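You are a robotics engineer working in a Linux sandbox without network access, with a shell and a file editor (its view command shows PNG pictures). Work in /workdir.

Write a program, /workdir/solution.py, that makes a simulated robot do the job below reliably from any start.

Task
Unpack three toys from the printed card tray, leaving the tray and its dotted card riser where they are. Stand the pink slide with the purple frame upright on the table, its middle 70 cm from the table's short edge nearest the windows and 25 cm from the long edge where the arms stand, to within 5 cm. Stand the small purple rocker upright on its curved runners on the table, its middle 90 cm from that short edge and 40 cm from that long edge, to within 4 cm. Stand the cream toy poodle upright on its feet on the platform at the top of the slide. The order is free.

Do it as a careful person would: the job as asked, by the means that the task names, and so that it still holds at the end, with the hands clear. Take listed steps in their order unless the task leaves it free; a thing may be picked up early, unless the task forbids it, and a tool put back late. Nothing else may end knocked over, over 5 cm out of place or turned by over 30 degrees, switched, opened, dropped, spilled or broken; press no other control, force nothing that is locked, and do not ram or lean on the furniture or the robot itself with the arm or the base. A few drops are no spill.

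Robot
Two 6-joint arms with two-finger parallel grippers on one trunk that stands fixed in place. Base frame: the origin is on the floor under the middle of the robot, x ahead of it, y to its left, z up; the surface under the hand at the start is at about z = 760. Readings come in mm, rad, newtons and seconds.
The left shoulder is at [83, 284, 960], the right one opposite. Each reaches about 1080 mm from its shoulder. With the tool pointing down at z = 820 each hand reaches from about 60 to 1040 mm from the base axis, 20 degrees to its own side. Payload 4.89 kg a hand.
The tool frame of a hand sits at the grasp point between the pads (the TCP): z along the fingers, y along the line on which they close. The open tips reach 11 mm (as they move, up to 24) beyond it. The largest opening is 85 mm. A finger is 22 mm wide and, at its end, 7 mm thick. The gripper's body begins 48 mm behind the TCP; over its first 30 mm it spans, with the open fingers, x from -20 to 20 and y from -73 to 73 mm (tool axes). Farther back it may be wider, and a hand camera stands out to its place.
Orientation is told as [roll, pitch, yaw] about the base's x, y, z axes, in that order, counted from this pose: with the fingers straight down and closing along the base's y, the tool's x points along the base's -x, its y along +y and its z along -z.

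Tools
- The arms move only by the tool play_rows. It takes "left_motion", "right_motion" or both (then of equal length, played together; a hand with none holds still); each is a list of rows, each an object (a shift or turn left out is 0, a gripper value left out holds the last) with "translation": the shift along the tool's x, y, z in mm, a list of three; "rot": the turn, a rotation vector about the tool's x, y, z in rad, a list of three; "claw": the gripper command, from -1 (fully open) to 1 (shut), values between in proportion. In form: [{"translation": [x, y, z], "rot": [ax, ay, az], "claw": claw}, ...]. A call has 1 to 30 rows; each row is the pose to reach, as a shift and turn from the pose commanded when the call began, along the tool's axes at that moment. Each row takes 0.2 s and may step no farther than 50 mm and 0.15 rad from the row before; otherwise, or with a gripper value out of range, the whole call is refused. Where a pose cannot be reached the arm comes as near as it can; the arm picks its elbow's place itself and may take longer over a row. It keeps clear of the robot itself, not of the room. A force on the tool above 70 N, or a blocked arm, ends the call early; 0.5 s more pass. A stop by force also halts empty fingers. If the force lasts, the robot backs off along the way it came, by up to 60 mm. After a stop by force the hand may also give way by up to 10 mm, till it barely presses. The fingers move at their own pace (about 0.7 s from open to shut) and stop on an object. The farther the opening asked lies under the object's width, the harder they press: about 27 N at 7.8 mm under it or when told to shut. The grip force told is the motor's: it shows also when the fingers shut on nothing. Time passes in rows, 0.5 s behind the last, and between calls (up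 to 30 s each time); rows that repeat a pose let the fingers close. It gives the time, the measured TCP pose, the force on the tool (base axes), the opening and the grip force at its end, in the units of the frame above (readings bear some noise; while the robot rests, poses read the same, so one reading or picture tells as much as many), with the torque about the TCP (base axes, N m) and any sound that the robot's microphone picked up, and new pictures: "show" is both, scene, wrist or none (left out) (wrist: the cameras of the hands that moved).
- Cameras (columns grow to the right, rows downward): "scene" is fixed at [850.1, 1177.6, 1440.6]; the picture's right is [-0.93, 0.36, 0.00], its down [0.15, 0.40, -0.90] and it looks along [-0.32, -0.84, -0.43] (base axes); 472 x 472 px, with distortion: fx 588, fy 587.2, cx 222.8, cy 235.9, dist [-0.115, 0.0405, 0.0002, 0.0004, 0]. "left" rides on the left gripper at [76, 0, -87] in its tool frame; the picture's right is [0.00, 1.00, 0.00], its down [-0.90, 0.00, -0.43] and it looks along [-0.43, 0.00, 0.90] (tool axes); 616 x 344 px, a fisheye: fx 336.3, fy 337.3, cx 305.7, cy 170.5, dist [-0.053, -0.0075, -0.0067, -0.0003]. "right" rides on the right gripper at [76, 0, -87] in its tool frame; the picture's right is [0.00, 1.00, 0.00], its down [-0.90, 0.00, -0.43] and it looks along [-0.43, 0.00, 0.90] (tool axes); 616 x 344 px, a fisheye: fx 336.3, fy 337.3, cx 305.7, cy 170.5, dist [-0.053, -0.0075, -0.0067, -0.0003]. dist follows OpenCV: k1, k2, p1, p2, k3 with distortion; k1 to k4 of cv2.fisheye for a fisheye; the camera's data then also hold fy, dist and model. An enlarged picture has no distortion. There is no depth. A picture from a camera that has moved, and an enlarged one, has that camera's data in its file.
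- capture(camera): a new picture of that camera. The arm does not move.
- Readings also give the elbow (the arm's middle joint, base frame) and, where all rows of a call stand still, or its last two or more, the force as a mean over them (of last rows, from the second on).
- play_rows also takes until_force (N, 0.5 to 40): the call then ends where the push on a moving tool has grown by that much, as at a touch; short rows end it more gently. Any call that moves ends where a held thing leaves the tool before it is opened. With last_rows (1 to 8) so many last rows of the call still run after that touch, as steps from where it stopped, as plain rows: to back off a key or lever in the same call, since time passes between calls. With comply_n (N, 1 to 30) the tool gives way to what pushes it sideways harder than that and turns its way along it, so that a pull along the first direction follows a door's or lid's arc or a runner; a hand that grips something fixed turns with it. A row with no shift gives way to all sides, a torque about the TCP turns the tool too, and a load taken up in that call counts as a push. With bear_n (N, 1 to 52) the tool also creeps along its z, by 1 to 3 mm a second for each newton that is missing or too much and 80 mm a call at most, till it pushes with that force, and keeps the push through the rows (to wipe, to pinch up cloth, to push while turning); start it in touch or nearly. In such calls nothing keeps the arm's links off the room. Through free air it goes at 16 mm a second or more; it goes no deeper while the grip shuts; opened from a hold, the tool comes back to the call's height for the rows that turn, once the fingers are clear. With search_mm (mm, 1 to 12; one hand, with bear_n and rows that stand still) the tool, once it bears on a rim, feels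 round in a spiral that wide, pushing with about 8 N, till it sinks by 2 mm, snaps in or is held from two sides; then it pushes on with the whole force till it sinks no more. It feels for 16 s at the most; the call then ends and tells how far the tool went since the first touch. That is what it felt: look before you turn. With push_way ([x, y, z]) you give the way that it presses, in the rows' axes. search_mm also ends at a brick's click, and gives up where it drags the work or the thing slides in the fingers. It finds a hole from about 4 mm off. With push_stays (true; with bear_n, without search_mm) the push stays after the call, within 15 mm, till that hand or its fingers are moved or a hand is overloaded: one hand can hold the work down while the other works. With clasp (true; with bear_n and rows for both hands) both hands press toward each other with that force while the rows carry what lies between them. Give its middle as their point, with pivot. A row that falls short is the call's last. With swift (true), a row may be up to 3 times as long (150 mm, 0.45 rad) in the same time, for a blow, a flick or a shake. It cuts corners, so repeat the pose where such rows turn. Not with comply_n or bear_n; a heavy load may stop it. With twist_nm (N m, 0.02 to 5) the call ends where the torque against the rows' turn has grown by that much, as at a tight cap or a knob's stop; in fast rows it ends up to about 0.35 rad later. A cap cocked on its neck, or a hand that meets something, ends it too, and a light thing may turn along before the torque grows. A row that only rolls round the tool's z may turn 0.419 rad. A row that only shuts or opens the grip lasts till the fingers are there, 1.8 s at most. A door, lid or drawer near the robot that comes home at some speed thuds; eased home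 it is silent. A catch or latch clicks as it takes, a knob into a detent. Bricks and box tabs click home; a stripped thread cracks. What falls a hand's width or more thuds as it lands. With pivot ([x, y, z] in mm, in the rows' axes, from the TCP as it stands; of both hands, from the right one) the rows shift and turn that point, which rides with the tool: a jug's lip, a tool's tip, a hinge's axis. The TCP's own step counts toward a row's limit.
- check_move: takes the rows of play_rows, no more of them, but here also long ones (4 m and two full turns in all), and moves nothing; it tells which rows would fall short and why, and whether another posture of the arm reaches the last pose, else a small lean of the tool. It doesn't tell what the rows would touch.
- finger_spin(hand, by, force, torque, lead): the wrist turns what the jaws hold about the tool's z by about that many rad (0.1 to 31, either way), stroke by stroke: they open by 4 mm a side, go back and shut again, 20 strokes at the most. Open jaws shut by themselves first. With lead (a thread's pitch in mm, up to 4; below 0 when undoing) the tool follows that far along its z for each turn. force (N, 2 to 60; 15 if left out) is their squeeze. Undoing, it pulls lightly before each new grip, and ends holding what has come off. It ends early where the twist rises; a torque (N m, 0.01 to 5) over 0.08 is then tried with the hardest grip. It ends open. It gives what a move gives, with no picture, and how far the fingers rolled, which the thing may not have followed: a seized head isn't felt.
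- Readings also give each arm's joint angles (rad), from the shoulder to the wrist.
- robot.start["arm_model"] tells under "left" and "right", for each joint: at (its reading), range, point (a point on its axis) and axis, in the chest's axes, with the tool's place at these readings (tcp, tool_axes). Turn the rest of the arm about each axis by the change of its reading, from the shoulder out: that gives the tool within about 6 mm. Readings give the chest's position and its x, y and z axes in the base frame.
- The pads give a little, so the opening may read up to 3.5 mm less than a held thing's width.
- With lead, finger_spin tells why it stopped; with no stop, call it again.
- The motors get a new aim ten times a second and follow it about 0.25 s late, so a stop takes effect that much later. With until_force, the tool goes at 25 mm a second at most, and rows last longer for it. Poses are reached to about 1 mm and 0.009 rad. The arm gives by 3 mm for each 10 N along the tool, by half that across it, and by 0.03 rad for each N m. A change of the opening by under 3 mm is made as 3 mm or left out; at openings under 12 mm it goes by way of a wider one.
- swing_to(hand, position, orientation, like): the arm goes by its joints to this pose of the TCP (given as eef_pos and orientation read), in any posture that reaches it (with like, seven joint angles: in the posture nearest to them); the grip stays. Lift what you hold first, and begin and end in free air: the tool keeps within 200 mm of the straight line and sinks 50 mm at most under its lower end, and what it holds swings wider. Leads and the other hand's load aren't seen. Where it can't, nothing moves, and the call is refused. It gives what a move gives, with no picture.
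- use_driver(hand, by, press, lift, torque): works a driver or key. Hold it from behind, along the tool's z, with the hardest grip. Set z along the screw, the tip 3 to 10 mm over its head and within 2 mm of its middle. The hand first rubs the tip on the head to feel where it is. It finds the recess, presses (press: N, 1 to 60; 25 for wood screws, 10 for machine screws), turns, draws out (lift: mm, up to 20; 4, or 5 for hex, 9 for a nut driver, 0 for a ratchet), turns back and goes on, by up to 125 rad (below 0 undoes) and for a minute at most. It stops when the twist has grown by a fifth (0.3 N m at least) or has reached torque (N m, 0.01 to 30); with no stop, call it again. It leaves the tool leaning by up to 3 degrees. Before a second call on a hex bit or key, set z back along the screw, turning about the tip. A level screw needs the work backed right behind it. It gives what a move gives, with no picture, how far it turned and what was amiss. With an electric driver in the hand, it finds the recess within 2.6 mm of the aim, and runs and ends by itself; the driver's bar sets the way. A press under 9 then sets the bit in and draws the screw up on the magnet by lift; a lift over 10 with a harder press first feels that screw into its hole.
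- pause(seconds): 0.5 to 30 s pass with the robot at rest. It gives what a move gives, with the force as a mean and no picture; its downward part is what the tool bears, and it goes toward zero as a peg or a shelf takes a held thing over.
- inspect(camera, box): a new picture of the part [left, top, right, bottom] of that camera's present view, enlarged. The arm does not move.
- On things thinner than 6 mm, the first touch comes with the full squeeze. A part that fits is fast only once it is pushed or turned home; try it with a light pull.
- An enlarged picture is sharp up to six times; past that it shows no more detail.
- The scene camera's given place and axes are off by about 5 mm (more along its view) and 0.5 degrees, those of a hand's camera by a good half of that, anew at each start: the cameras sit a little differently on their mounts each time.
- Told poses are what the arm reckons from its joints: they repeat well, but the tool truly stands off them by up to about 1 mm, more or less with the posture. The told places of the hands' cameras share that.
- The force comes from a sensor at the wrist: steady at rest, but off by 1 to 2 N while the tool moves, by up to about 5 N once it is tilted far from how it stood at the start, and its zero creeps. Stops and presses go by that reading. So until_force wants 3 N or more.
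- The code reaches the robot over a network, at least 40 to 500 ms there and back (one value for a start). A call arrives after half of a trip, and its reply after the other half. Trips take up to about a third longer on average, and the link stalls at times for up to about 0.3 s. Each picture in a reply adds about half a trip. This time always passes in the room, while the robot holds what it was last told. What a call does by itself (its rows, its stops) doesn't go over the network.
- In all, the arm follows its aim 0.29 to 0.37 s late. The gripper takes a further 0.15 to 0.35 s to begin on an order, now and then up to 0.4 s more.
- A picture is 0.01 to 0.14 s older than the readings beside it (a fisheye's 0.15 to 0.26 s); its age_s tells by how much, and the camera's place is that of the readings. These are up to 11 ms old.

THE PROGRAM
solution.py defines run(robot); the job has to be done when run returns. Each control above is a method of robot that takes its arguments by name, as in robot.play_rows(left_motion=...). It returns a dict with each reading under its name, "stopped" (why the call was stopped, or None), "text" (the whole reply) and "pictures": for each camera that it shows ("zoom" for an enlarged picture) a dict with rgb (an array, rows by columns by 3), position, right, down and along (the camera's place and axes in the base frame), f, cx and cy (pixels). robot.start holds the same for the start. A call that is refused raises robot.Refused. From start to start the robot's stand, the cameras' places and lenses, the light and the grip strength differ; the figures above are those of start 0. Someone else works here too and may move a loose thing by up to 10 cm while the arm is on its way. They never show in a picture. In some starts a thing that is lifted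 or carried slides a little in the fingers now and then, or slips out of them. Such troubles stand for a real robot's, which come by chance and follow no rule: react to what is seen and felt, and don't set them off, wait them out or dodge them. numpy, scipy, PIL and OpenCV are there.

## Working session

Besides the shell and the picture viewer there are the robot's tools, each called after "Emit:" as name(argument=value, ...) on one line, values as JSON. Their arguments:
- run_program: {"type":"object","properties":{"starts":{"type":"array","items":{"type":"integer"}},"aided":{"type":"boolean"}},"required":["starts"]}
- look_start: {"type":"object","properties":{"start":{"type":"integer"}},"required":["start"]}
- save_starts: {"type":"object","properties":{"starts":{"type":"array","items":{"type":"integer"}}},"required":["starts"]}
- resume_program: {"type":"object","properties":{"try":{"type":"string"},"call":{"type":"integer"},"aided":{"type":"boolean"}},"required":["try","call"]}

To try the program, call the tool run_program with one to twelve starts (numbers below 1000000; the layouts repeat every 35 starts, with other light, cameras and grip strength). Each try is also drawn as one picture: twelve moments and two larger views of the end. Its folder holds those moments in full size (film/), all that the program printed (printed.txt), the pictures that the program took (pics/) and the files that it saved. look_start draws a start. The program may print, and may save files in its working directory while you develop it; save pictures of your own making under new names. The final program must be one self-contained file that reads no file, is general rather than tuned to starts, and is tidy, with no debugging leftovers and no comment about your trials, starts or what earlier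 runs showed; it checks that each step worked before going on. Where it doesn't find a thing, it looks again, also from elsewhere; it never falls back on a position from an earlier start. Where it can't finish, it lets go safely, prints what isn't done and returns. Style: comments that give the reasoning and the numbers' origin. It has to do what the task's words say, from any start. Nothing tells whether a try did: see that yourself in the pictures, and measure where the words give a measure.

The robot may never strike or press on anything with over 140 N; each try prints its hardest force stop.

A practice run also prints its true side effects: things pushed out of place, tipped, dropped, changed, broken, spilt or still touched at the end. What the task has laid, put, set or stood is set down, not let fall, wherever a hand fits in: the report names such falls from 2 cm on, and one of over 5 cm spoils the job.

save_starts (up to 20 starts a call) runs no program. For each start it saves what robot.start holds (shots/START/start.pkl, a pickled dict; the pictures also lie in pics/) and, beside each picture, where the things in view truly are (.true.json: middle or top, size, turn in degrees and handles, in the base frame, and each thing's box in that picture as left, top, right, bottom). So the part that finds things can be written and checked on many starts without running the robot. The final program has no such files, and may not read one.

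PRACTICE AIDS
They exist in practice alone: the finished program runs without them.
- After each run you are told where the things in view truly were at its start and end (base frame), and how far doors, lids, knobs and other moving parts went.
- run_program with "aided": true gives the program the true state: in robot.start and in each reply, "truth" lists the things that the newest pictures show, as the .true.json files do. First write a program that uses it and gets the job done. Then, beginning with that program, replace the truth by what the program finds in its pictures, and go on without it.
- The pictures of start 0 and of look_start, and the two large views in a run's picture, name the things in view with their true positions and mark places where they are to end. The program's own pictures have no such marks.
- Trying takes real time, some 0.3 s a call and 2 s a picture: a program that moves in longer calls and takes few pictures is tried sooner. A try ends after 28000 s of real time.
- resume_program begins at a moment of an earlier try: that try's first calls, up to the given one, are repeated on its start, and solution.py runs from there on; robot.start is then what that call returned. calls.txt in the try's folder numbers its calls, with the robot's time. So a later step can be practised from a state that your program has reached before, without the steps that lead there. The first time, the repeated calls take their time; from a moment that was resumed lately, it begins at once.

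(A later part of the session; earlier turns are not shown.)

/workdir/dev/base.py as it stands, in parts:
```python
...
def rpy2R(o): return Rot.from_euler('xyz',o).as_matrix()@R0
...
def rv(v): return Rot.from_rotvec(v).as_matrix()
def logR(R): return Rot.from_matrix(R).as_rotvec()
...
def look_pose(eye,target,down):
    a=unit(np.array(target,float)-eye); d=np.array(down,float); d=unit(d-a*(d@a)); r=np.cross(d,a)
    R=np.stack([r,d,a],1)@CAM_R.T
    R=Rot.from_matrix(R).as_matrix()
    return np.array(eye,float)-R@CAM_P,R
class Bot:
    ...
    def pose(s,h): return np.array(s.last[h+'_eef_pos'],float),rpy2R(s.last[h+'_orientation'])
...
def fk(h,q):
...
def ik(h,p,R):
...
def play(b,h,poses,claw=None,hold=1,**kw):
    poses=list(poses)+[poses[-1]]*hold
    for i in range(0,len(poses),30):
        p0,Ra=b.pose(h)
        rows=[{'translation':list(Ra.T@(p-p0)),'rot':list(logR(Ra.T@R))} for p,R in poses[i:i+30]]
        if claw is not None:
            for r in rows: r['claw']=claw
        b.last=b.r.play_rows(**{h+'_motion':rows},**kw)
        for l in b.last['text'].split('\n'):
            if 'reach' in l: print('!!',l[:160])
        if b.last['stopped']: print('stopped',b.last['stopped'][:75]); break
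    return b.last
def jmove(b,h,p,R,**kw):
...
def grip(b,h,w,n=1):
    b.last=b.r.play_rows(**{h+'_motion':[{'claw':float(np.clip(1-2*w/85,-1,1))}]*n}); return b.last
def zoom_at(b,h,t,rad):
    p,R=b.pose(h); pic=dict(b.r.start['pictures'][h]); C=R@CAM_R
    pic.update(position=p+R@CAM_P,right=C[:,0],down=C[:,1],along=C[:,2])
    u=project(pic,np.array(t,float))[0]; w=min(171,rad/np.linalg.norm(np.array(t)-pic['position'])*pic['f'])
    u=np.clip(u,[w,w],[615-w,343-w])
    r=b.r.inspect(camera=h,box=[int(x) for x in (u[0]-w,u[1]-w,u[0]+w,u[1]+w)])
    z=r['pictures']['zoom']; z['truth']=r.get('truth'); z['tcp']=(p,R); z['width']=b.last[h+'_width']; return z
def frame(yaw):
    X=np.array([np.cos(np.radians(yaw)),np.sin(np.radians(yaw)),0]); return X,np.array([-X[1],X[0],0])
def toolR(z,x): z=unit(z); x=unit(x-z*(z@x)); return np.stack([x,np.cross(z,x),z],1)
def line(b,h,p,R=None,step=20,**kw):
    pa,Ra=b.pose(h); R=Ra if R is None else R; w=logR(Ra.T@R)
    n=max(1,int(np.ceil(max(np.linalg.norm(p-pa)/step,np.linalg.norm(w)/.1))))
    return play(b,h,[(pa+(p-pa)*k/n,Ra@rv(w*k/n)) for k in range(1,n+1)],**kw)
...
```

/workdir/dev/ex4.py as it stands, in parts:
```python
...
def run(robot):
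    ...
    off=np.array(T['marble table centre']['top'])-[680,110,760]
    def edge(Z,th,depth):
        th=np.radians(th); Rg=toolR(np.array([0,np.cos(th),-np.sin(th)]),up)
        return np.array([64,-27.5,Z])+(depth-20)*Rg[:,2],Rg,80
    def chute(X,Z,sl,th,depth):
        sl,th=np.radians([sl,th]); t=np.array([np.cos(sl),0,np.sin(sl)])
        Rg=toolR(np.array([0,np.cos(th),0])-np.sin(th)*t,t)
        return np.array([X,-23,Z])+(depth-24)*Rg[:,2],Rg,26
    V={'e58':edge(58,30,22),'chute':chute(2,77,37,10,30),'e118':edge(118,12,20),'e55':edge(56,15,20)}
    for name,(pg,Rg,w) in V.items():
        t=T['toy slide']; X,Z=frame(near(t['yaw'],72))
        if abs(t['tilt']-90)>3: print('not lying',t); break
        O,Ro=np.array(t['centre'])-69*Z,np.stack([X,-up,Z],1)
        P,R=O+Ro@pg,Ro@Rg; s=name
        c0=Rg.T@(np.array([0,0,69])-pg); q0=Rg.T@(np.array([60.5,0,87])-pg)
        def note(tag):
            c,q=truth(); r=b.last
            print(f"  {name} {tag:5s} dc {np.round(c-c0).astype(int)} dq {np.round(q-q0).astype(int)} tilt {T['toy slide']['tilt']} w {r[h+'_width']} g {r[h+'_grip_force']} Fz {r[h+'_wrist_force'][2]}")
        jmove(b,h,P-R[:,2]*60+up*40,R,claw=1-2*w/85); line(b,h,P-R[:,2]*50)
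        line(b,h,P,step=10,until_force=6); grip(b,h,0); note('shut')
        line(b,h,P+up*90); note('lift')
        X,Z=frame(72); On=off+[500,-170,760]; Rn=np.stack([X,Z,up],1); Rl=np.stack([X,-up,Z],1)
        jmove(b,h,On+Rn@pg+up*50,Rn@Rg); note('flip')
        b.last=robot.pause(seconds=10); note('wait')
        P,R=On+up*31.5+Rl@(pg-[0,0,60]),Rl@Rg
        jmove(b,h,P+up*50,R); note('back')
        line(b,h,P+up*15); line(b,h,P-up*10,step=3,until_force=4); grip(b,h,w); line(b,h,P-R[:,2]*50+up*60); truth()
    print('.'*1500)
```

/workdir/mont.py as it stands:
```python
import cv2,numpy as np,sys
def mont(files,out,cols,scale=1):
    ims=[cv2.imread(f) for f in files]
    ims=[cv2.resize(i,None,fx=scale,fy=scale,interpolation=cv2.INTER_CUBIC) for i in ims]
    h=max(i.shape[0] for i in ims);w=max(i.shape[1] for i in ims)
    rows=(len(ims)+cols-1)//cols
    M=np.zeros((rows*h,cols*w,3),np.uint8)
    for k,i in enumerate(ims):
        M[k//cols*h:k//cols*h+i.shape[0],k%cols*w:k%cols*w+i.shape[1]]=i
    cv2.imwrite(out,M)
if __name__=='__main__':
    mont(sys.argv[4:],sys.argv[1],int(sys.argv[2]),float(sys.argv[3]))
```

Emit:
run_program(starts=[1,3], aided=true)

```text
start 1: the program ran to its end; ended at 46 s after 21 calls; force stops 1, the hardest at 85 N; side effects: none; picture: runs/006_start1/film.png
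truly, at the start (base frame, mm): toy rocker middle [260.0, 70.0, 809.0], turned 72.0 degrees; marble table centre top [680.0, 60.0, 760.0], turned 90.0 degrees; toy slide middle [388.0, 98.0, 794.0], turned 72.0 degrees; marble table window end top [600.0, -480.0, 760.0], turned 90.0 degrees; toy poodle middle [278.0, 136.0, 811.0], turned -80.0 degrees; slide platform top [390.0, 161.0, 794.0], turned 72.0 degrees; tray front tab middle [573.0, 402.0, 774.0], turned to 38.0 degrees (shut 0.0, open 85.0); cut plastic tie middle [511.0, 321.0, 765.0], turned 90.0 degrees; tray side flap middle [450.0, 450.0, 792.0], turned to 41.0 degrees (shut 0.0, open 85.0); cut plastic tie middle [443.0, 390.0, 765.0], turned 90.0 degrees; cut plastic tie middle [429.0, 324.0, 765.0], turned 90.0 degrees; cut plastic tie middle [423.0, 359.0, 765.0], turned 90.0 degrees; big doll head middle [746.0, 322.0, 775.0], turned to -0.0 degrees (shut 0.0, open 50.0); cut plastic tie middle [418.0, 297.0, 765.0], turned 90.0 degrees; tray front flap middle [513.0, 169.0, 771.0], turned to 14.0 degrees (shut 0.0, open 85.0); cut plastic tie middle [349.0, 370.0, 765.0], turned 90.0 degrees
truly, at the end (base frame, mm): toy rocker middle [260.0, 70.0, 809.0], turned 72.0 degrees; marble table centre top [680.0, 60.0, 760.0], turned 90.0 degrees; toy slide middle [490.0, -229.0, 829.0], turned 70.0 degrees; marble table window end top [600.0, -480.0, 760.0], turned 90.0 degrees; toy poodle middle [278.0, 137.0, 811.0], turned -80.0 degrees; slide platform top [511.0, -172.0, 847.0], turned 70.0 degrees; tray front flap middle [513.0, 169.0, 771.0], turned to 14.0 degrees (shut 0.0, open 85.0); blue dress doll head middle [623.0, -450.0, 774.0], turned to 0.9 degrees (shut 0.0, open 50.0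); blue dress doll left hair lock middle [643.0, -436.0, 762.0], turned to 0.0 degrees (shut 0.0, open 80.0); blue dress doll left arm middle [659.0, -434.0, 769.0], turned to -18.9 degrees (shut 0.0, open 170.0); blue dress doll left hair lock end middle [663.0, -430.0, 763.0], turned to -0.0 degrees (shut 0.0, open 130.0); blue dress doll middle [660.0, -450.0, 773.0], turned 90.0 degrees; dotted card riser middle [256.0, 103.0, 777.0], turned 72.0 degrees; blue dress doll left leg middle [697.0, -442.0, 784.0], turned to 37.0 degrees (shut 0.0, open 90.0); blue dress doll right hair lock middle [643.0, -470.0, 762.0], turned to -0.0 degrees (shut 0.0, open 80.0); blue dress doll right arm middle [659.0, -466.0, 769.0], turned to -18.7 degrees (shut 0.0, open 170.0)
truly, parts that move: tray front tab turns from 0 (shut) to 85 (open) degrees: 38 at the start, 38 to 38 on the way, 38 at the end; tray side flap turns from 0 (shut) to 85 (open) degrees: 41 at the start, 41 to 41 on the way, 41 at the end; big doll head turns from 0 (shut) to 50 (open) degrees: -0 at the start, -0 to -0 on the way, -0 at the end; tray front flap turns from 0 (shut) to 85 (open) degrees: 14 at the start, 14 to 14 on the way, 14 at the end; blue dress doll left arm turns from 0 (shut) to 170 (open) degrees: -18.9 at the start, -18.9 to -18.9 on the way, -18.9 at the end; blue dress doll left leg turns from 0 (shut) to 90 (open) degrees: 37 at the start, 37 to 37 on the way, 37 at the end; blue dress doll left hair lock end turns from 0 (shut) to 130 (open) degrees: -0 at the start, -0 to -0 on the way, -0 at the end; blue dress doll left hair lock turns from 0 (shut) to 80 (open) degrees: 0 at the start, 0 to 0 on the way, 0 at the end
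  e58 shut  dc [ 0 -1  0] dq [ 0 -1  1] tilt 90 w 65.3 g 23.9 Fz 3.3
  e58 lift  dc [0 0 0] dq [0 0 0] tilt 90 w 65.3 g 23.3 Fz -0.6
  e58 flip  dc [-11   4  15] dq [-4  0  7] tilt 21 w 65.3 g 24.2 Fz 0.4
  e58 wait  dc [-11   4  15] dq [-4  0  6] tilt 21 w 65.3 g 23.6 Fz 0.4
stopped stopped in row 9 (right hand): the force on the tool passed its limit at 85
  e58 back  dc [  9   2 -12] dq [  2   1 -21] tilt 13 w 66.0 g 23.7 Fz -0.6
stopped stopped in row 2 (right hand): the force on the tool changed by as much as 
not lying {'name': 'toy slide', 'centre': [490.0, -229.0, 829.0], 'size': [201.0, 63.0, 138.0], 'yaw': 70.0, 'tilt': 0, 'foot_top_z': [760.0, 898.0]}
............................................................................................................................................................................................................................................................................................................................................................................................................................................................................................................................................................................................................................................................................................................................................................................................................................................................................................................................................................................................................................................................................................................................................................................................................................................................................................................................................................................................................................................................................................................................................................

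start 3: the program crashed; ended at 86 s after 46 calls; force stops 0; side effects: tray lip was changed; slide is still touched; picture: runs/006_start3/film.png
truly, at the start (base frame, mm): toy rocker middle [360.0, 120.0, 809.0], turned 72.0 degrees; marble table centre top [780.0, 110.0, 760.0], turned 90.0 degrees; toy slide middle [488.0, 148.0, 794.0], turned 72.0 degrees; marble table window end top [700.0, -430.0, 760.0], turned 90.0 degrees; toy poodle middle [378.0, 186.0, 811.0], turned -80.0 degrees; slide platform top [490.0, 211.0, 794.0], turned 72.0 degrees; cut plastic tie middle [529.0, 374.0, 765.0], turned 90.0 degrees; cut plastic tie middle [518.0, 347.0, 765.0], turned 90.0 degrees; tray front tab middle [673.0, 452.0, 774.0], turned to 38.0 degrees (shut 0.0, open 85.0); cut plastic tie middle [523.0, 409.0, 765.0], turned 90.0 degrees; tray side flap middle [550.0, 500.0, 792.0], turned to 41.0 degrees (shut 0.0, open 85.0); tray front flap middle [613.0, 219.0, 771.0], turned to 14.0 degrees (shut 0.0, open 85.0); cut plastic tie middle [543.0, 440.0, 765.0], turned 90.0 degrees; printed card tray middle [477.0, 253.0, 808.0], turned 72.0 degrees; cut plastic tie middle [449.0, 420.0, 765.0], turned 90.0 degrees; tray corner tab middle [414.0, 524.0, 817.0], turned to 30.0 degrees (shut 0.0, open 85.0)
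truly, at the end (base frame, mm): toy rocker middle [360.0, 121.0, 809.0], turned 72.0 degrees; marble table centre top [780.0, 110.0, 760.0], turned 90.0 degrees; toy slide middle [568.0, -190.0, 878.0], turned 71.0 degrees; marble table window end top [700.0, -430.0, 760.0], turned 90.0 degrees; toy poodle middle [378.0, 187.0, 811.0], turned -80.0 degrees; slide platform top [571.0, -127.0, 879.0], turned 71.0 degrees; dotted card riser middle [356.0, 153.0, 777.0], turned 72.0 degrees; blue dress doll head middle [723.0, -400.0, 774.0], turned to 0.9 degrees (shut 0.0, open 50.0); blue dress doll left hair lock middle [743.0, -386.0, 762.0], turned to 0.0 degrees (shut 0.0, open 80.0); tray front flap middle [616.0, 217.0, 768.0], turned to 47.9 degrees (shut 0.0, open 85.0); blue dress doll left arm middle [759.0, -384.0, 769.0], turned to -18.9 degrees (shut 0.0, open 170.0); blue dress doll left hair lock end middle [763.0, -380.0, 763.0], turned to -0.0 degrees (shut 0.0, open 130.0); blue dress doll middle [760.0, -400.0, 773.0], turned 90.0 degrees; blue dress doll right hair lock middle [743.0, -420.0, 762.0], turned to -0.0 degrees (shut 0.0, open 80.0); blue dress doll left leg middle [797.0, -392.0, 784.0], turned to 37.0 degrees (shut 0.0, open 90.0); blue dress doll right arm middle [759.0, -416.0, 769.0], turned to -18.7 degrees (shut 0.0, open 170.0)
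truly, parts that move: tray front tab turns from 0 (shut) to 85 (open) degrees: 38 at the start, 38 to 38 on the way, 38 at the end; tray side flap turns from 0 (shut) to 85 (open) degrees: 41 at the start, 41 to 41 on the way, 41 at the end; tray front flap turns from 0 (shut) to 85 (open) degrees: 14 at the start, 14 to 47.9 on the way, 47.9 at the end; tray corner tab turns from 0 (shut) to 85 (open) degrees: 30 at the start, 30 to 30 on the way, 30 at the end; blue dress doll head turns from 0 (shut) to 50 (open) degrees: 0.9 at the start, 0.9 to 0.9 on the way, 0.9 at the end; blue dress doll left arm turns from 0 (shut) to 170 (open) degrees: -18.9 at the start, -18.9 to -18.9 on the way, -18.9 at the end; blue dress doll left hair lock turns from 0 (shut) to 80 (open) degrees: 0 at the start, 0 to 0 on the way, 0 at the end; blue dress doll left hair lock end turns from 0 (shut) to 130 (open) degrees: -0 at the start, -0 to -0 on the way, -0 at the end
  e58 shut  dc [ 1 -1  0] dq [ 0 -1  1] tilt 90 w 65.6 g 38.3 Fz 2.7
  e58 lift  dc [1 0 0] dq [1 0 1] tilt 90 w 65.6 g 38.6 Fz -2.2
  e58 flip  dc [-3  5 14] dq [-1  1  4] tilt 13 w 64.9 g 36.1 Fz 1.7
  e58 wait  dc [-3  4 14] dq [-1  1  4] tilt 13 w 64.9 g 35.9 Fz 1.4
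  e58 back  dc [  6   0 -12] dq [ -1  -1 -21] tilt 68 w 66.0 g 38.6 Fz -1.9
stopped stopped in row 3 (right hand): the force on the tool changed by as much as 
  chute shut  dc [ 0 -3 -1] dq [ 0 -2  0] tilt 90 w 13.2 g 38.5 Fz 1.3
  chute lift  dc [ 1 -3  0] dq [ 0 -3  0] tilt 89 w 13.2 g 38.6 Fz -1.4
stopped stopped in row 4 (right hand): the held thing left the tool; the commanded 
  chute flip  dc [-13 -20  69] dq [-15 -15  69] tilt 90 w 0.0 g 31.3 Fz 0.6
  chute wait  dc [-13 -20  69] dq [-15 -15  69] tilt 90 w 0.0 g 31.4 Fz 0.9
  chute back  dc [ -6 -30  53] dq [ -7 -28  53] tilt 90 w 0.0 g 31.7 Fz -0.7
stopped stopped in row 2 (right hand): the force on the tool changed by as much as 
  e118 shut  dc [ 0  0 -1] dq [ 0  0 -1] tilt 90 w 61.2 g 38.3 Fz 0.3
  e118 lift  dc [2 1 3] dq [3 1 1] tilt 86 w 60.7 g 38.4 Fz -2.0
Traceback (most recent call last):
  File "solution.py", line 149, in run
    jmove(b,h,On+Rn@pg+up*50,Rn@Rg); note('flip')
    ~~~~~^^^^^^^^^^^^^^^^^^^^^^^^^^
  File "solution.py", line 91, in jmove
    P=[fk(h,qa+(qb-qa)*k/n) for k in range(n+1)]
                ~~^~~
TypeError: unsupported operand type(s) for -: 'NoneType' and 'float'
```

```bash
cd /workdir; for s in 1 3; do grep -v -E '^\.\.\.|force on the tool' runs/006_start$s/printed.txt | cut -c1-135; echo; done
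```

```text
  e58 shut  dc [ 0 -1  0] dq [ 0 -1  1] tilt 90 w 65.3 g 23.9 Fz 3.3
  e58 lift  dc [0 0 0] dq [0 0 0] tilt 90 w 65.3 g 23.3 Fz -0.6
  e58 flip  dc [-11   4  15] dq [-4  0  7] tilt 21 w 65.3 g 24.2 Fz 0.4
  e58 wait  dc [-11   4  15] dq [-4  0  6] tilt 21 w 65.3 g 23.6 Fz 0.4
  e58 back  dc [  9   2 -12] dq [  2   1 -21] tilt 13 w 66.0 g 23.7 Fz -0.6
not lying {'name': 'toy slide', 'centre': [490.0, -229.0, 829.0], 'size': [201.0, 63.0, 138.0], 'yaw': 70.0, 'tilt': 0, 'foot_top_z': [

  e58 shut  dc [ 1 -1  0] dq [ 0 -1  1] tilt 90 w 65.6 g 38.3 Fz 2.7
  e58 lift  dc [1 0 0] dq [1 0 1] tilt 90 w 65.6 g 38.6 Fz -2.2
  e58 flip  dc [-3  5 14] dq [-1  1  4] tilt 13 w 64.9 g 36.1 Fz 1.7
  e58 wait  dc [-3  4 14] dq [-1  1  4] tilt 13 w 64.9 g 35.9 Fz 1.4
  e58 back  dc [  6   0 -12] dq [ -1  -1 -21] tilt 68 w 66.0 g 38.6 Fz -1.9
  chute shut  dc [ 0 -3 -1] dq [ 0 -2  0] tilt 90 w 13.2 g 38.5 Fz 1.3
  chute lift  dc [ 1 -3  0] dq [ 0 -3  0] tilt 89 w 13.2 g 38.6 Fz -1.4
stopped stopped in row 4 (right hand): the held thing left the tool; the commanded 
  chute flip  dc [-13 -20  69] dq [-15 -15  69] tilt 90 w 0.0 g 31.3 Fz 0.6
  chute wait  dc [-13 -20  69] dq [-15 -15  69] tilt 90 w 0.0 g 31.4 Fz 0.9
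  chute back  dc [ -6 -30  53] dq [ -7 -28  53] tilt 90 w 0.0 g 31.7 Fz -0.7
  e118 shut  dc [ 0  0 -1] dq [ 0  0 -1] tilt 90 w 61.2 g 38.3 Fz 0.3
  e118 lift  dc [2 1 3] dq [3 1 1] tilt 86 w 60.7 g 38.4 Fz -2.0
Traceback (most recent call last):
  File "solution.py", line 149, in run
    jmove(b,h,On+Rn@pg+up*50,Rn@Rg); note('flip')
    ~~~~~^^^^^^^^^^^^^^^^^^^^^^^^^^
  File "solution.py", line 91, in jmove
    P=[fk(h,qa+(qb-qa)*k/n) for k in range(n+1)]
                ~~^~~
TypeError: unsupported operand type(s) for -: 'NoneType' and 'float'
```

```bash
cd /workdir; python3 - <<'E'
import sys; sys.path.insert(0,'/workdir/dev')
from base import *
qa=ik('right',np.array([414,206,917.]),rpy2R([0,-.524,-.314])); qb=ik('right',np.array([550,-170,868.]),rpy2R([0,1.047,-.314]))
print([int(fk('right',qa+(qb-qa)*t)[0][2]) for t in np.linspace(0,1,9)])
E
python3 - <<'E'
s=open('/workdir/dev/ex4.py').read()
s=s.replace("jmove(b,h,On+Rn@pg+up*50,Rn@Rg)","line(b,h,On+Rn@pg+up*90,Rn@Rg,step=35)").replace("jmove(b,h,P+up*50,R)","line(b,h,P+up*90,R,step=35)").replace("[500,-170,760]","[470,-150,760]").replace("print('.'*1500)","").replace("jmove(b,h,P-R[:,2]*60+up*40,R,","line(b,h,P-R[:,2]*60+up*40,R,step=35,")
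s=s.replace("'e55':edge(56,15,20)","'chute30':chute(2,77,37,30,30)")
open('/workdir/dev/ex4.py','w').write(s)
E
cat dev/base.py dev/ex4.py > solution.py
```

```text
[917, 885, 860, 843, 834, 832, 838, 850, 868]
```

Emit:
run_program(starts=[1], aided=true)

```text
start 1: the program ran to its end; ended at 175 s after 75 calls; force stops 1, the hardest at 70 N; side effects: none; picture: runs/007_start1/film.png
truly, at the start (base frame, mm): toy rocker middle [260.0, 70.0, 809.0], turned 72.0 degrees; marble table centre top [680.0, 60.0, 760.0], turned 90.0 degrees; toy slide middle [388.0, 98.0, 794.0], turned 72.0 degrees; marble table window end top [600.0, -480.0, 760.0], turned 90.0 degrees; toy poodle middle [278.0, 136.0, 811.0], turned -80.0 degrees; slide platform top [390.0, 161.0, 794.0], turned 72.0 degrees; tray front tab middle [573.0, 402.0, 774.0], turned to 38.0 degrees (shut 0.0, open 85.0); cut plastic tie middle [511.0, 321.0, 765.0], turned 90.0 degrees; tray side flap middle [450.0, 450.0, 792.0], turned to 41.0 degrees (shut 0.0, open 85.0); cut plastic tie middle [443.0, 390.0, 765.0], turned 90.0 degrees; cut plastic tie middle [429.0, 324.0, 765.0], turned 90.0 degrees; cut plastic tie middle [423.0, 359.0, 765.0], turned 90.0 degrees; big doll head middle [746.0, 322.0, 775.0], turned to -0.0 degrees (shut 0.0, open 50.0); cut plastic tie middle [418.0, 297.0, 765.0], turned 90.0 degrees; tray front flap middle [513.0, 169.0, 771.0], turned to 14.0 degrees (shut 0.0, open 85.0); cut plastic tie middle [349.0, 370.0, 765.0], turned 90.0 degrees
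truly, at the end (base frame, mm): toy rocker middle [260.0, 70.0, 809.0], turned 72.0 degrees; marble table centre top [680.0, 60.0, 760.0], turned 90.0 degrees; toy slide middle [461.0, -283.0, 791.0], turned 108.0 degrees; marble table window end top [600.0, -480.0, 760.0], turned 90.0 degrees; toy poodle middle [278.0, 136.0, 811.0], turned -80.0 degrees; slide platform top [425.0, -231.0, 791.0], turned 108.0 degrees; blue dress doll head middle [623.0, -450.0, 774.0], turned to 0.9 degrees (shut 0.0, open 50.0); dotted card riser middle [256.0, 103.0, 777.0], turned 72.0 degrees; blue dress doll left hair lock middle [643.0, -436.0, 762.0], turned to 0.0 degrees (shut 0.0, open 80.0); blue dress doll left arm middle [659.0, -434.0, 769.0], turned to -18.9 degrees (shut 0.0, open 170.0); blue dress doll left hair lock end middle [663.0, -430.0, 763.0], turned to -0.0 degrees (shut 0.0, open 130.0); tray front flap middle [513.0, 169.0, 771.0], turned to 14.0 degrees (shut 0.0, open 85.0); blue dress doll middle [660.0, -450.0, 773.0], turned 90.0 degrees; blue dress doll right hair lock middle [643.0, -470.0, 762.0], turned to -0.0 degrees (shut 0.0, open 80.0); blue dress doll left leg middle [697.0, -442.0, 784.0], turned to 37.0 degrees (shut 0.0, open 90.0); blue dress doll right arm middle [659.0, -466.0, 769.0], turned to -18.7 degrees (shut 0.0, open 170.0)
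truly, parts that move: tray front tab turns from 0 (shut) to 85 (open) degrees: 38 at the start, 38 to 38 on the way, 38 at the end; tray side flap turns from 0 (shut) to 85 (open) degrees: 41 at the start, 41 to 41 on the way, 41 at the end; big doll head turns from 0 (shut) to 50 (open) degrees: -0 at the start, -0 to -0 on the way, -0 at the end; tray front flap turns from 0 (shut) to 85 (open) degrees: 14 at the start, 14 to 14 on the way, 14 at the end; blue dress doll left arm turns from 0 (shut) to 170 (open) degrees: -18.9 at the start, -18.9 to -18.9 on the way, -18.9 at the end; blue dress doll left leg turns from 0 (shut) to 90 (open) degrees: 37 at the start, 37 to 37 on the way, 37 at the end; blue dress doll left hair lock end turns from 0 (shut) to 130 (open) degrees: -0 at the start, -0 to -0 on the way, -0 at the end; blue dress doll left hair lock turns from 0 (shut) to 80 (open) degrees: 0 at the start, 0 to 0 on the way, 0 at the end
  e58 shut  dc [0 0 1] dq [0 0 1] tilt 90 w 65.3 g 23.9 Fz 3.8
  e58 lift  dc [0 0 1] dq [0 0 1] tilt 90 w 65.3 g 23.5 Fz -0.6
  e58 flip  dc [-1 -1  1] dq [ 0 -1  2] tilt 0 w 65.3 g 23.4 Fz -0.3
  e58 wait  dc [-1  0  1] dq [ 0 -1  2] tilt 1 w 65.3 g 23.7 Fz -0.1
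  e58 back  dc [-1  0  1] dq [-1  0  1] tilt 91 w 65.3 g 24.0 Fz -0.5
stopped stopped in row 8 (right hand): the force on the tool changed by as much as 
  chute shut  dc [ 0 -3 -1] dq [-1 -2 -1] tilt 90 w 13.3 g 23.7 Fz 1.8
  chute lift  dc [ 0 -3  0] dq [ 0 -3 -1] tilt 88 w 12.7 g 23.4 Fz -0.7
  chute flip  dc [ 0 -3 -1] dq [-1 -4  0] tilt 2 w 12.7 g 23.7 Fz 0.8
  chute wait  dc [ 0 -3 -1] dq [-1 -4  0] tilt 2 w 12.7 g 23.9 Fz 0.8
  chute back  dc [ 0 -4 -1] dq [ 0 -3  0] tilt 88 w 12.7 g 23.5 Fz -0.1
stopped stopped in row 7 (right hand): the force on the tool changed by as much as 
  e118 shut  dc [-1  0  0] dq [-1  0 -1] tilt 90 w 61.1 g 23.6 Fz 0.1
  e118 lift  dc [ 0  0 -1] dq [-1  0 -1] tilt 90 w 61.1 g 23.0 Fz -0.9
stopped stopped in row 15 (right hand): the held thing left the tool; the commanded
  e118 flip  dc [-87 -14 111] dq [-98 -15 133] tilt 90 w 2.1 g 2.1 Fz 1.3
  e118 wait  dc [-87 -14 111] dq [-98 -15 133] tilt 90 w 0.0 g 19.3 Fz 0.6
  e118 back  dc [ 83 -14  75] dq [ 85 -14  75] tilt 90 w 0.0 g 19.6 Fz 0.0
stopped stopped in row 2 (right hand): the force on the tool changed by as much as 
  chute30 shut  dc [ 0 -3  2] dq [-1 -1  2] tilt 90 w 13.3 g 23.3 Fz 6.1
  chute30 lift  dc [  0 -14  19] dq [  7 -13  57] tilt 89 w 12.5 g 23.5 Fz -0.3
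stopped stopped in row 15 (right hand): the held thing left the tool; the commanded
  chute30 flip  dc [-125   54   56] dq [-122   51  111] tilt 90 w 0.0 g 19.5 Fz 1.2
  chute30 wait  dc [-125   55   56] dq [-122   51  111] tilt 90 w 0.0 g 19.4 Fz 1.1
  chute30 back  dc [-24 -21 119] dq [-23 -59 119] tilt 90 w 0.0 g 19.3 Fz 0.7
stopped stopped in row 5 (right hand): the force on the tool passed its limit at 70
stopped stopped in row 3 (right hand): the force on the tool changed by as much as
```

```bash
cd /workdir
cat > dev/ex5.py <<'E'
up=np.array([0,0,1.])
def move(b,h,p,R,step=40,**kw):
    pa,Ra=b.pose(h); qa=ik(h,pa,Ra); qb=ik(h,np.array(p,float),R)
    if qb is None: print('no ik',p); return
    for n in range(1,200):
        P=[(pa+(p-pa)*k/n,fk(h,qa+(qb-qa)*k/n)[1]) for k in range(n+1)]
        if all(np.linalg.norm(u[0]-v[0])<step and np.linalg.norm(logR(u[1].T@v[1]))<.12 for u,v in zip(P,P[1:])): break
    return play(b,h,P[1:],**kw)
def run(robot):
    b=Bot(robot); h='right'; T={}; out=[]; log=[]
    def keep(name,z):
        for t in z['truth']: T[t['name']]=t
        z['truth']={t['name']:t for t in z['truth'] if t['name'].startswith(('toy','slide','dotted','printed'))}
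        z['rgb']=cv2.imencode('.png',z['rgb'])[1]; out.append((name,z))
    def wide(name):
        r=robot.capture(camera=h); z=r['pictures'][h]; z['truth']=r['truth']; z['tcp']=b.pose(h); z['width']=b.last[h+'_width']; keep(name,z)
    def shot(name,c,rad): keep(name,zoom_at(b,h,c,rad))
    def view(c,az,tilt,dist,yaw=0):
        a,t=np.radians([az,tilt]); d=np.array([np.cos(a)*np.sin(t),np.sin(a)*np.sin(t),np.cos(t)]); dn=[np.cos(np.radians(yaw)),np.sin(np.radians(yaw)),0]
        p,R=look_pose(c+d*dist,c,dn); p,R=look_pose(c+d*dist,c+(R@CAM_R)[:,1]*dist*.13,dn); move(b,h,p,R)
    def near(y,ref): return ref+(y-ref+90)%180-90
    move(b,'left',np.array([250,800,1150.]),rpy2R([0,0,1.2]))
    for k,(eye,tg) in enumerate([((400,-480,1280),(400,-480,760)),((620,-620,1230),(520,-680,760)),((680,-150,1280),(680,-150,760)),((520,120,1280),(480,200,760))]):
        p,R=look_pose(np.array(eye,float),tg,[1,0,0]); move(b,h,p,R); wide(f'survey{k}')
    off=np.array(T['marble table centre']['top'])-[680,110,760]
    c=off+[330,160,790]
    for k,(az,tilt,yaw) in enumerate([(0,0,0),(0,28,40),(-90,28,-30),(180,15,70)]):
        view(c,az,tilt,370,yaw); shot(f'tray{k}',c,190)
    RAD={'toy slide':135,'toy rocker':70,'toy poodle':55}
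    def look(name,tag):
        c=np.array(T[name]['centre']); 
        for k,(az,tilt) in enumerate([(-70,27),(20,25)]):
            view(c,az,tilt,330); shot(f'{name[4:]}_{tag}{k}',c,RAD[name])
    def lying(name,H):
        t=T[name]; X,Z=frame(near(t['yaw'],72)); return np.array(t['centre'])-H/2*Z,np.stack([X,-up,Z],1)
    def standing(name,H,ref):
        t=T[name]; X,Z=frame(near(t['yaw'],ref)); return np.array(t['centre'])-H/2*up,np.stack([X,Z,up],1)
    def transfer(name,get,pg,Rg,w,goal,H,tag='',drop=False):
        nm=name[4:]+tag
        def state(tag):
            t=T[name]; p,R=b.pose(h); log.append(f"{nm} {tag} t={b.last['clock']} {t['centre']} {t['yaw']} {t['tilt']} inhand {np.round(R.T@(np.array(t['centre'])-p)-Rg.T@(np.array([0,0,H/2])-pg))} w {b.last[h+'_width']}")
        for k in range(3):
            O,Ro=get(); P,R=O+Ro@pg,Ro@Rg
            move(b,h,P-R[:,2]*50+up*80,R,claw=1-2*w/85)
            line(b,h,P-R[:,2]*50); shot(nm+'_pre',T[name]['centre'],RAD[name]); state('pre')
            if np.linalg.norm(get()[0]-O)<3: break
            log.append('MOVED')
        line(b,h,P,step=10,until_force=6); grip(b,h,0); robot_w=b.last[h+'_width']
        ch=Rg.T@(np.array([0,0,H/2])-pg)
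        def inhand(tag): p,R=b.pose(h); shot(nm+'_'+tag,p+R@ch,RAD[name]); state(tag); return b.last[h+'_width']>1 and not b.last['stopped']
        On,Rn=goal(); P2,R2=On+Rn@pg,Rn@Rg; z=max(P[2]+90,P2[2]+70)
        line(b,h,np.array([P[0],P[1],z]))
        if inhand('lift'):
            move(b,h,np.array([P2[0],P2[1],z]),R2)
            if not b.last['stopped']: line(b,h,P2+up*25)
            if inhand('over'):
                if not drop: line(b,h,P2-up*6,step=4,until_force=4)
                grip(b,h,w); line(b,h,P2-R2[:,2]*50+up*(25 if drop else 0))
        p,R=b.pose(h); line(b,h,np.array([p[0],p[1],980]),step=40,claw=-1); wide(nm+'_wide'); state('end')
    look('toy slide','tray')
    th=np.radians(30); Rg=toolR(np.array([0,np.cos(th),-np.sin(th)]),up)
    X,Z=frame(72); Rn=np.stack([X,Z,up],1)
    transfer('toy slide',lambda:lying('toy slide',138),np.array([64,-27.5,58.])+2*Rg[:,2],Rg,82,lambda:(off+[500,-200,760],Rn),138)
    look('toy slide','table'); look('toy rocker','tray')
    th=np.radians(33); Rg=toolR(np.array([0,np.cos(th),-np.sin(th)]),up)
    X,Z=frame(90); Rn=np.stack([X,Z,up],1)
    transfer('toy rocker',lambda:lying('toy rocker',45),np.array([18,-2,37.])-24*Rg[:,2],Rg,22,lambda:(off+[650,0,760],Rn),45)
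    look('toy rocker','table'); look('toy poodle','tray')
    def plat():
        t=T['slide platform']; X,Z=frame(near(t['yaw'],72)); return np.array(t['top']),np.stack([X,Z,up],1)
    Rg=toolR(-up,np.array([0,1.,0])); pg=np.array([0,0,38.])
    def floor():
        X,Z=frame(60); a=rv(X*.7); return off+[520,-40,765],a@np.stack([X,Z,up],1)
    ok=T['toy slide']['tilt']<5
    transfer('toy poodle',lambda:standing('toy poodle',38,100),pg,Rg,62,plat if ok else floor,38,drop=not ok)
    look('toy poodle','plat')
    if ok and T['toy poodle']['tilt']<5 and T['toy poodle']['centre'][2]>850:
        transfer('toy poodle',lambda:standing('toy poodle',38,80),pg,Rg,62,floor,38,'2',True); look('toy poodle','floor')
    r=robot.check_move(right_motion=[{'translation':[0,0,10]},{'translation':[1500,0,10]}]); log.append(str({k:v for k,v in r.items() if k not in robot.start or k=='text'}))
    r=robot.check_move(right_motion=[{'translation':[0,0,10]}]); log.append(str(r)[:600])
    pickle.dump((off,out),open('views.pkl','wb')); open('log.txt','w').write('\n'.join(log)+'\n')
E
sed -i "s/if b.last\['stopped'\]: print('stopped',b.last\['stopped'\]\[:75\]); break/if b.last['stopped']:\n            if 'as much as' not in b.last['stopped']: print(b.last['clock'],b.last['stopped'][:75])\n            break/" dev/base.py
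cat dev/base.py dev/ex5.py > solution.py
```

```text
(no output)
```

Emit:
run_program(starts=[2], aided=true)

```text
start 2: the program ran to its end; ended at 134 s after 95 calls; force stops 0; side effects: puppy tipped; rocker was dropped, not set down; toy rocker was let fall 7 cm into its place; picture: runs/008_start2/film.png
truly, at the start (base frame, mm): toy rocker middle [310.0, 70.0, 809.0], turned 72.0 degrees; marble table centre top [730.0, 60.0, 760.0], turned 90.0 degrees; toy slide middle [438.0, 98.0, 794.0], turned 72.0 degrees; marble table window end top [650.0, -480.0, 760.0], turned 90.0 degrees; toy poodle middle [328.0, 136.0, 811.0], turned -80.0 degrees; slide platform top [440.0, 161.0, 794.0], turned 72.0 degrees; blue dress doll left leg middle [747.0, -442.0, 784.0], turned to 37.0 degrees (shut 0.0, open 90.0); blue dress doll left arm middle [709.0, -434.0, 769.0], turned to -18.9 degrees (shut 0.0, open 170.0); blue dress doll left hair lock end middle [713.0, -430.0, 763.0], turned to -0.0 degrees (shut 0.0, open 130.0); blue dress doll head middle [673.0, -450.0, 774.0], turned to 0.9 degrees (shut 0.0, open 50.0); blue dress doll left hair lock middle [693.0, -436.0, 762.0], turned to 0.0 degrees (shut 0.0, open 80.0); blue dress doll middle [710.0, -450.0, 773.0], turned 90.0 degrees; blue dress doll right leg middle [746.0, -458.0, 785.0], turned to 39.0 degrees (shut 0.0, open 90.0); blue dress doll right arm middle [709.0, -466.0, 769.0], turned to -18.7 degrees (shut 0.0, open 170.0); blue dress doll right hair lock middle [693.0, -470.0, 762.0], turned to -0.0 degrees (shut 0.0, open 80.0); blue dress doll right hair lock end middle [715.0, -484.0, 763.0], turned to 0.0 degrees (shut 0.0, open 130.0)
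truly, at the end (base frame, mm): toy rocker middle [270.0, 98.0, 813.0], turned 72.0 degrees; marble table centre top [730.0, 60.0, 760.0], turned 90.0 degrees; toy slide middle [550.0, -252.0, 829.0], turned 52.0 degrees; marble table window end top [650.0, -480.0, 760.0], turned 90.0 degrees; toy poodle middle [543.0, -115.0, 770.0], turned -77.0 degrees; slide platform top [588.0, -205.0, 847.0], turned 52.0 degrees; tray front flap middle [563.0, 169.0, 771.0], turned to 14.0 degrees (shut 0.0, open 85.0); blue dress doll left arm middle [709.0, -434.0, 769.0], turned to -18.9 degrees (shut 0.0, open 170.0); blue dress doll left hair lock end middle [713.0, -430.0, 763.0], turned to -0.0 degrees (shut 0.0, open 130.0); blue dress doll left hair lock middle [693.0, -436.0, 762.0], turned to 0.0 degrees (shut 0.0, open 80.0); blue dress doll left leg middle [747.0, -442.0, 784.0], turned to 37.0 degrees (shut 0.0, open 90.0); red dress doll head middle [923.0, 220.0, 870.0], turned to 0.3 degrees (shut 0.0, open 50.0); red dress doll right arm middle [945.0, 207.0, 876.0], turned to 45.5 degrees (shut 0.0, open 170.0); blue dress doll head middle [673.0, -450.0, 774.0], turned to 0.9 degrees (shut 0.0, open 50.0); red dress doll middle [939.0, 208.0, 858.0], turned 84.0 degrees; blue dress doll middle [710.0, -450.0, 773.0], turned 90.0 degrees
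truly, parts that move: blue dress doll left leg turns from 0 (shut) to 90 (open) degrees: 37 at the start, 37 to 37 on the way, 37 at the end; blue dress doll left arm turns from 0 (shut) to 170 (open) degrees: -18.9 at the start, -18.9 to -18.9 on the way, -18.9 at the end; blue dress doll left hair lock end turns from 0 (shut) to 130 (open) degrees: -0 at the start, -0 to -0 on the way, -0 at the end; blue dress doll head turns from 0 (shut) to 50 (open) degrees: 0.9 at the start, 0.9 to 0.9 on the way, 0.9 at the end; blue dress doll left hair lock turns from 0 (shut) to 80 (open) degrees: 0 at the start, 0 to 0 on the way, 0 at the end; blue dress doll right leg turns from 0 (shut) to 90 (open) degrees: 39 at the start, 39 to 39 on the way, 39 at the end; blue dress doll right arm turns from 0 (shut) to 170 (open) degrees: -18.7 at the start, -18.7 to -18.7 on the way, -18.7 at the end; blue dress doll right hair lock turns from 0 (shut) to 80 (open) degrees: -0 at the start, -0 to -0 on the way, -0 at the end
no ik [ 711.00462064 -150.         1168.71786532]
no ik [ 542.47912167  137.22995717 1168.00527841]
no ik [ 532.6324791   141.06227562 1007.43812249]
no ik [568.19851911 127.50596017 979.00587467]
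71.4 stopped in row 6 (right hand): the held thing left the tool; the commanded 
no ik [ 699.19851911 -161.49403983 1050.00587467]
```

```bash
cd /workdir; cut -c1-700 runs/008_start2/log.txt
```

```text
slide pre t=30.0 [438.0, 98.0, 794.0] 72.0 90 inhand [ 0. -0. 50.] w 81.9
slide lift t=37.2 [437.0, 98.0, 883.0] 72.0 90 inhand [ 1. -0.  1.] w 65.3
slide over t=43.1 [547.0, -249.0, 845.0] 72.0 4 inhand [-6.  0.  6.] w 63.6
slide end t=50.0 [549.0, -250.0, 829.0] 72.0 0 inhand [-118.   -1.  121.] w 85.2
rocker pre t=65.1 [310.0, 70.0, 809.0] 72.0 89 inhand [ 0.  0. 50.] w 21.6
rocker lift t=71.4 [270.0, 98.0, 813.0] 72.0 176 inhand [86. 14. 46.] w 0.0
rocker end t=72.9 [270.0, 98.0, 813.0] 72.0 176 inhand [118.  14.  96.] w 85.2
poodle pre t=87.7 [328.0, 136.0, 811.0] -80.0 0 inhand [-0.  0. 49.] w 62.1
poodle lift t=95.0 [328.0, 136.0, 936.0] -80.0 0 inhand [-0.  0.  0.] w 46.1
poodle over t=99.8 [570.0, -192.0, 892.0] -112.0 4 inhand [-2.  1. -1.] w 45.6
poodle end t=106.4 [569.0, -191.0, 865.0] -113.0 0 inhand [-1.  2. 96.] w 85.2
poodle2 pre t=113.3 [569.0, -191.0, 865.0] -113.0 0 inhand [-0.  1. 50.] w 62.4
poodle2 lift t=120.3 [569.0, -190.0, 955.0] -113.0 0 inhand [-0.  1. -0.] w 46.1
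poodle2 over t=125.0 [581.0, -96.0, 804.0] -120.0 40 inhand [-1.  0. -0.] w 46.1
poodle2 end t=129.7 [543.0, -115.0, 770.0] -77.0 96 inhand [-82. -34. 185.] w 85.2
{'text': 'right hand would fall short: row 2 (row 2: joint 3 at its end (1 is at the shoulder); short by 737.0 mm and 0.0 rad; no clear posture reaches the last pose from here)', 'right hand would fall short': 'row 2 (row 2: joint 3 at its end (1 is at the shoulder); short by 737.0 mm and 0.0 rad; no clear posture reaches the last pose from here)'}
{'stopped': None, 'text': 'every row is in reach', 'every row is in reach': '', 'truth': [{'name': 'toy rocker', 'centre': [270.0, 98.0, 813.0], 'size': [76.0, 35.0, 45.0], 'yaw': 72.0, 'tilt': 176, 'foot_top_z': [787.0, 838.0]}, {'name': 'marble table centre', 'top': [730.0, 60.0, 760.0], 'size': [320.0, 220.0], 'yaw': 90.0}, {'name': 'toy slide', 'centre': [550.0, -252.0, 829.0], 'size': [201.0, 63.0, 138.0], 'yaw': 52.0, 'tilt': 0, 'foot_top_z': [760.0, 898.0]}, {'name': 'marble table window end', 'top': [650.0, -480.0, 760.0], 'size': [720.0, 520.0], 'yaw': 90.0}, {'name': 'toy poodle', 'c
```

```bash
cd /workdir; cat > dev/data.py <<'E'
import pickle,cv2,glob
def load(f):
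    off,v=pickle.load(open(f,'rb')); D={}
    for n,p in v:
        p['rgb']=cv2.imdecode(p['rgb'],1); D[n]=p
    return off,D
E
python3 - <<'E'
import sys; sys.path.insert(0,'dev')
from data import *; import numpy as np
from mont import mont
off,D=load('runs/008_start2/views.pkl'); print(list(D))
for n,p in D.items(): cv2.imwrite(f'/tmp/v/{n}.png',p['rgb'][...,::-1])
mont([f'/tmp/v/{n}.png' for n in ['rocker_pre','rocker_lift','rocker_table0','slide_over','poodle_pre','poodle_over','poodle_plat0','poodle_floor1']],'/tmp/m1.png',4,.6)
mont([f'/tmp/v/survey{n}.png' for n in range(2)],'/tmp/m2.png',2,1.2)
a=cv2.imread('/tmp/m1.png');b=cv2.imread('/tmp/m2.png'); cv2.imwrite('/tmp/m1.png',np.vstack([a[:,:1478],b[:,:1478]]))
E
sed -n '40,52p' runs/008_start2/calls.txt
```

```text
['survey0', 'survey1', 'survey2', 'survey3', 'tray0', 'tray1', 'tray2', 'tray3', 'slide_tray0', 'slide_tray1', 'slide_pre', 'slide_lift', 'slide_over', 'slide_wide', 'slide_table0', 'slide_table1', 'rocker_tray0', 'rocker_tray1', 'rocker_pre', 'rocker_lift', 'rocker_wide', 'rocker_table0', 'rocker_table1', 'poodle_tray0', 'poodle_tray1', 'poodle_pre', 'poodle_lift', 'poodle_over', 'poodle_wide', 'poodle_plat0', 'poodle_plat1', 'poodle2_pre', 'poodle2_lift', 'poodle2_over', 'poodle2_wide', 'poodle_floor0', 'poodle_floor1']
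40 59.7 s inspect
41 63.3 s play_rows
42 65.1 s play_rows
43 65.1 s inspect
44 68.1 s play_rows
45 69.4 s play_rows
46 71.4 s play_rows
47 71.5 s inspect
48 72.9 s play_rows
49 73.0 s capture
50 76.6 s play_rows
51 76.6 s inspect
52 78.8 s play_rows
```

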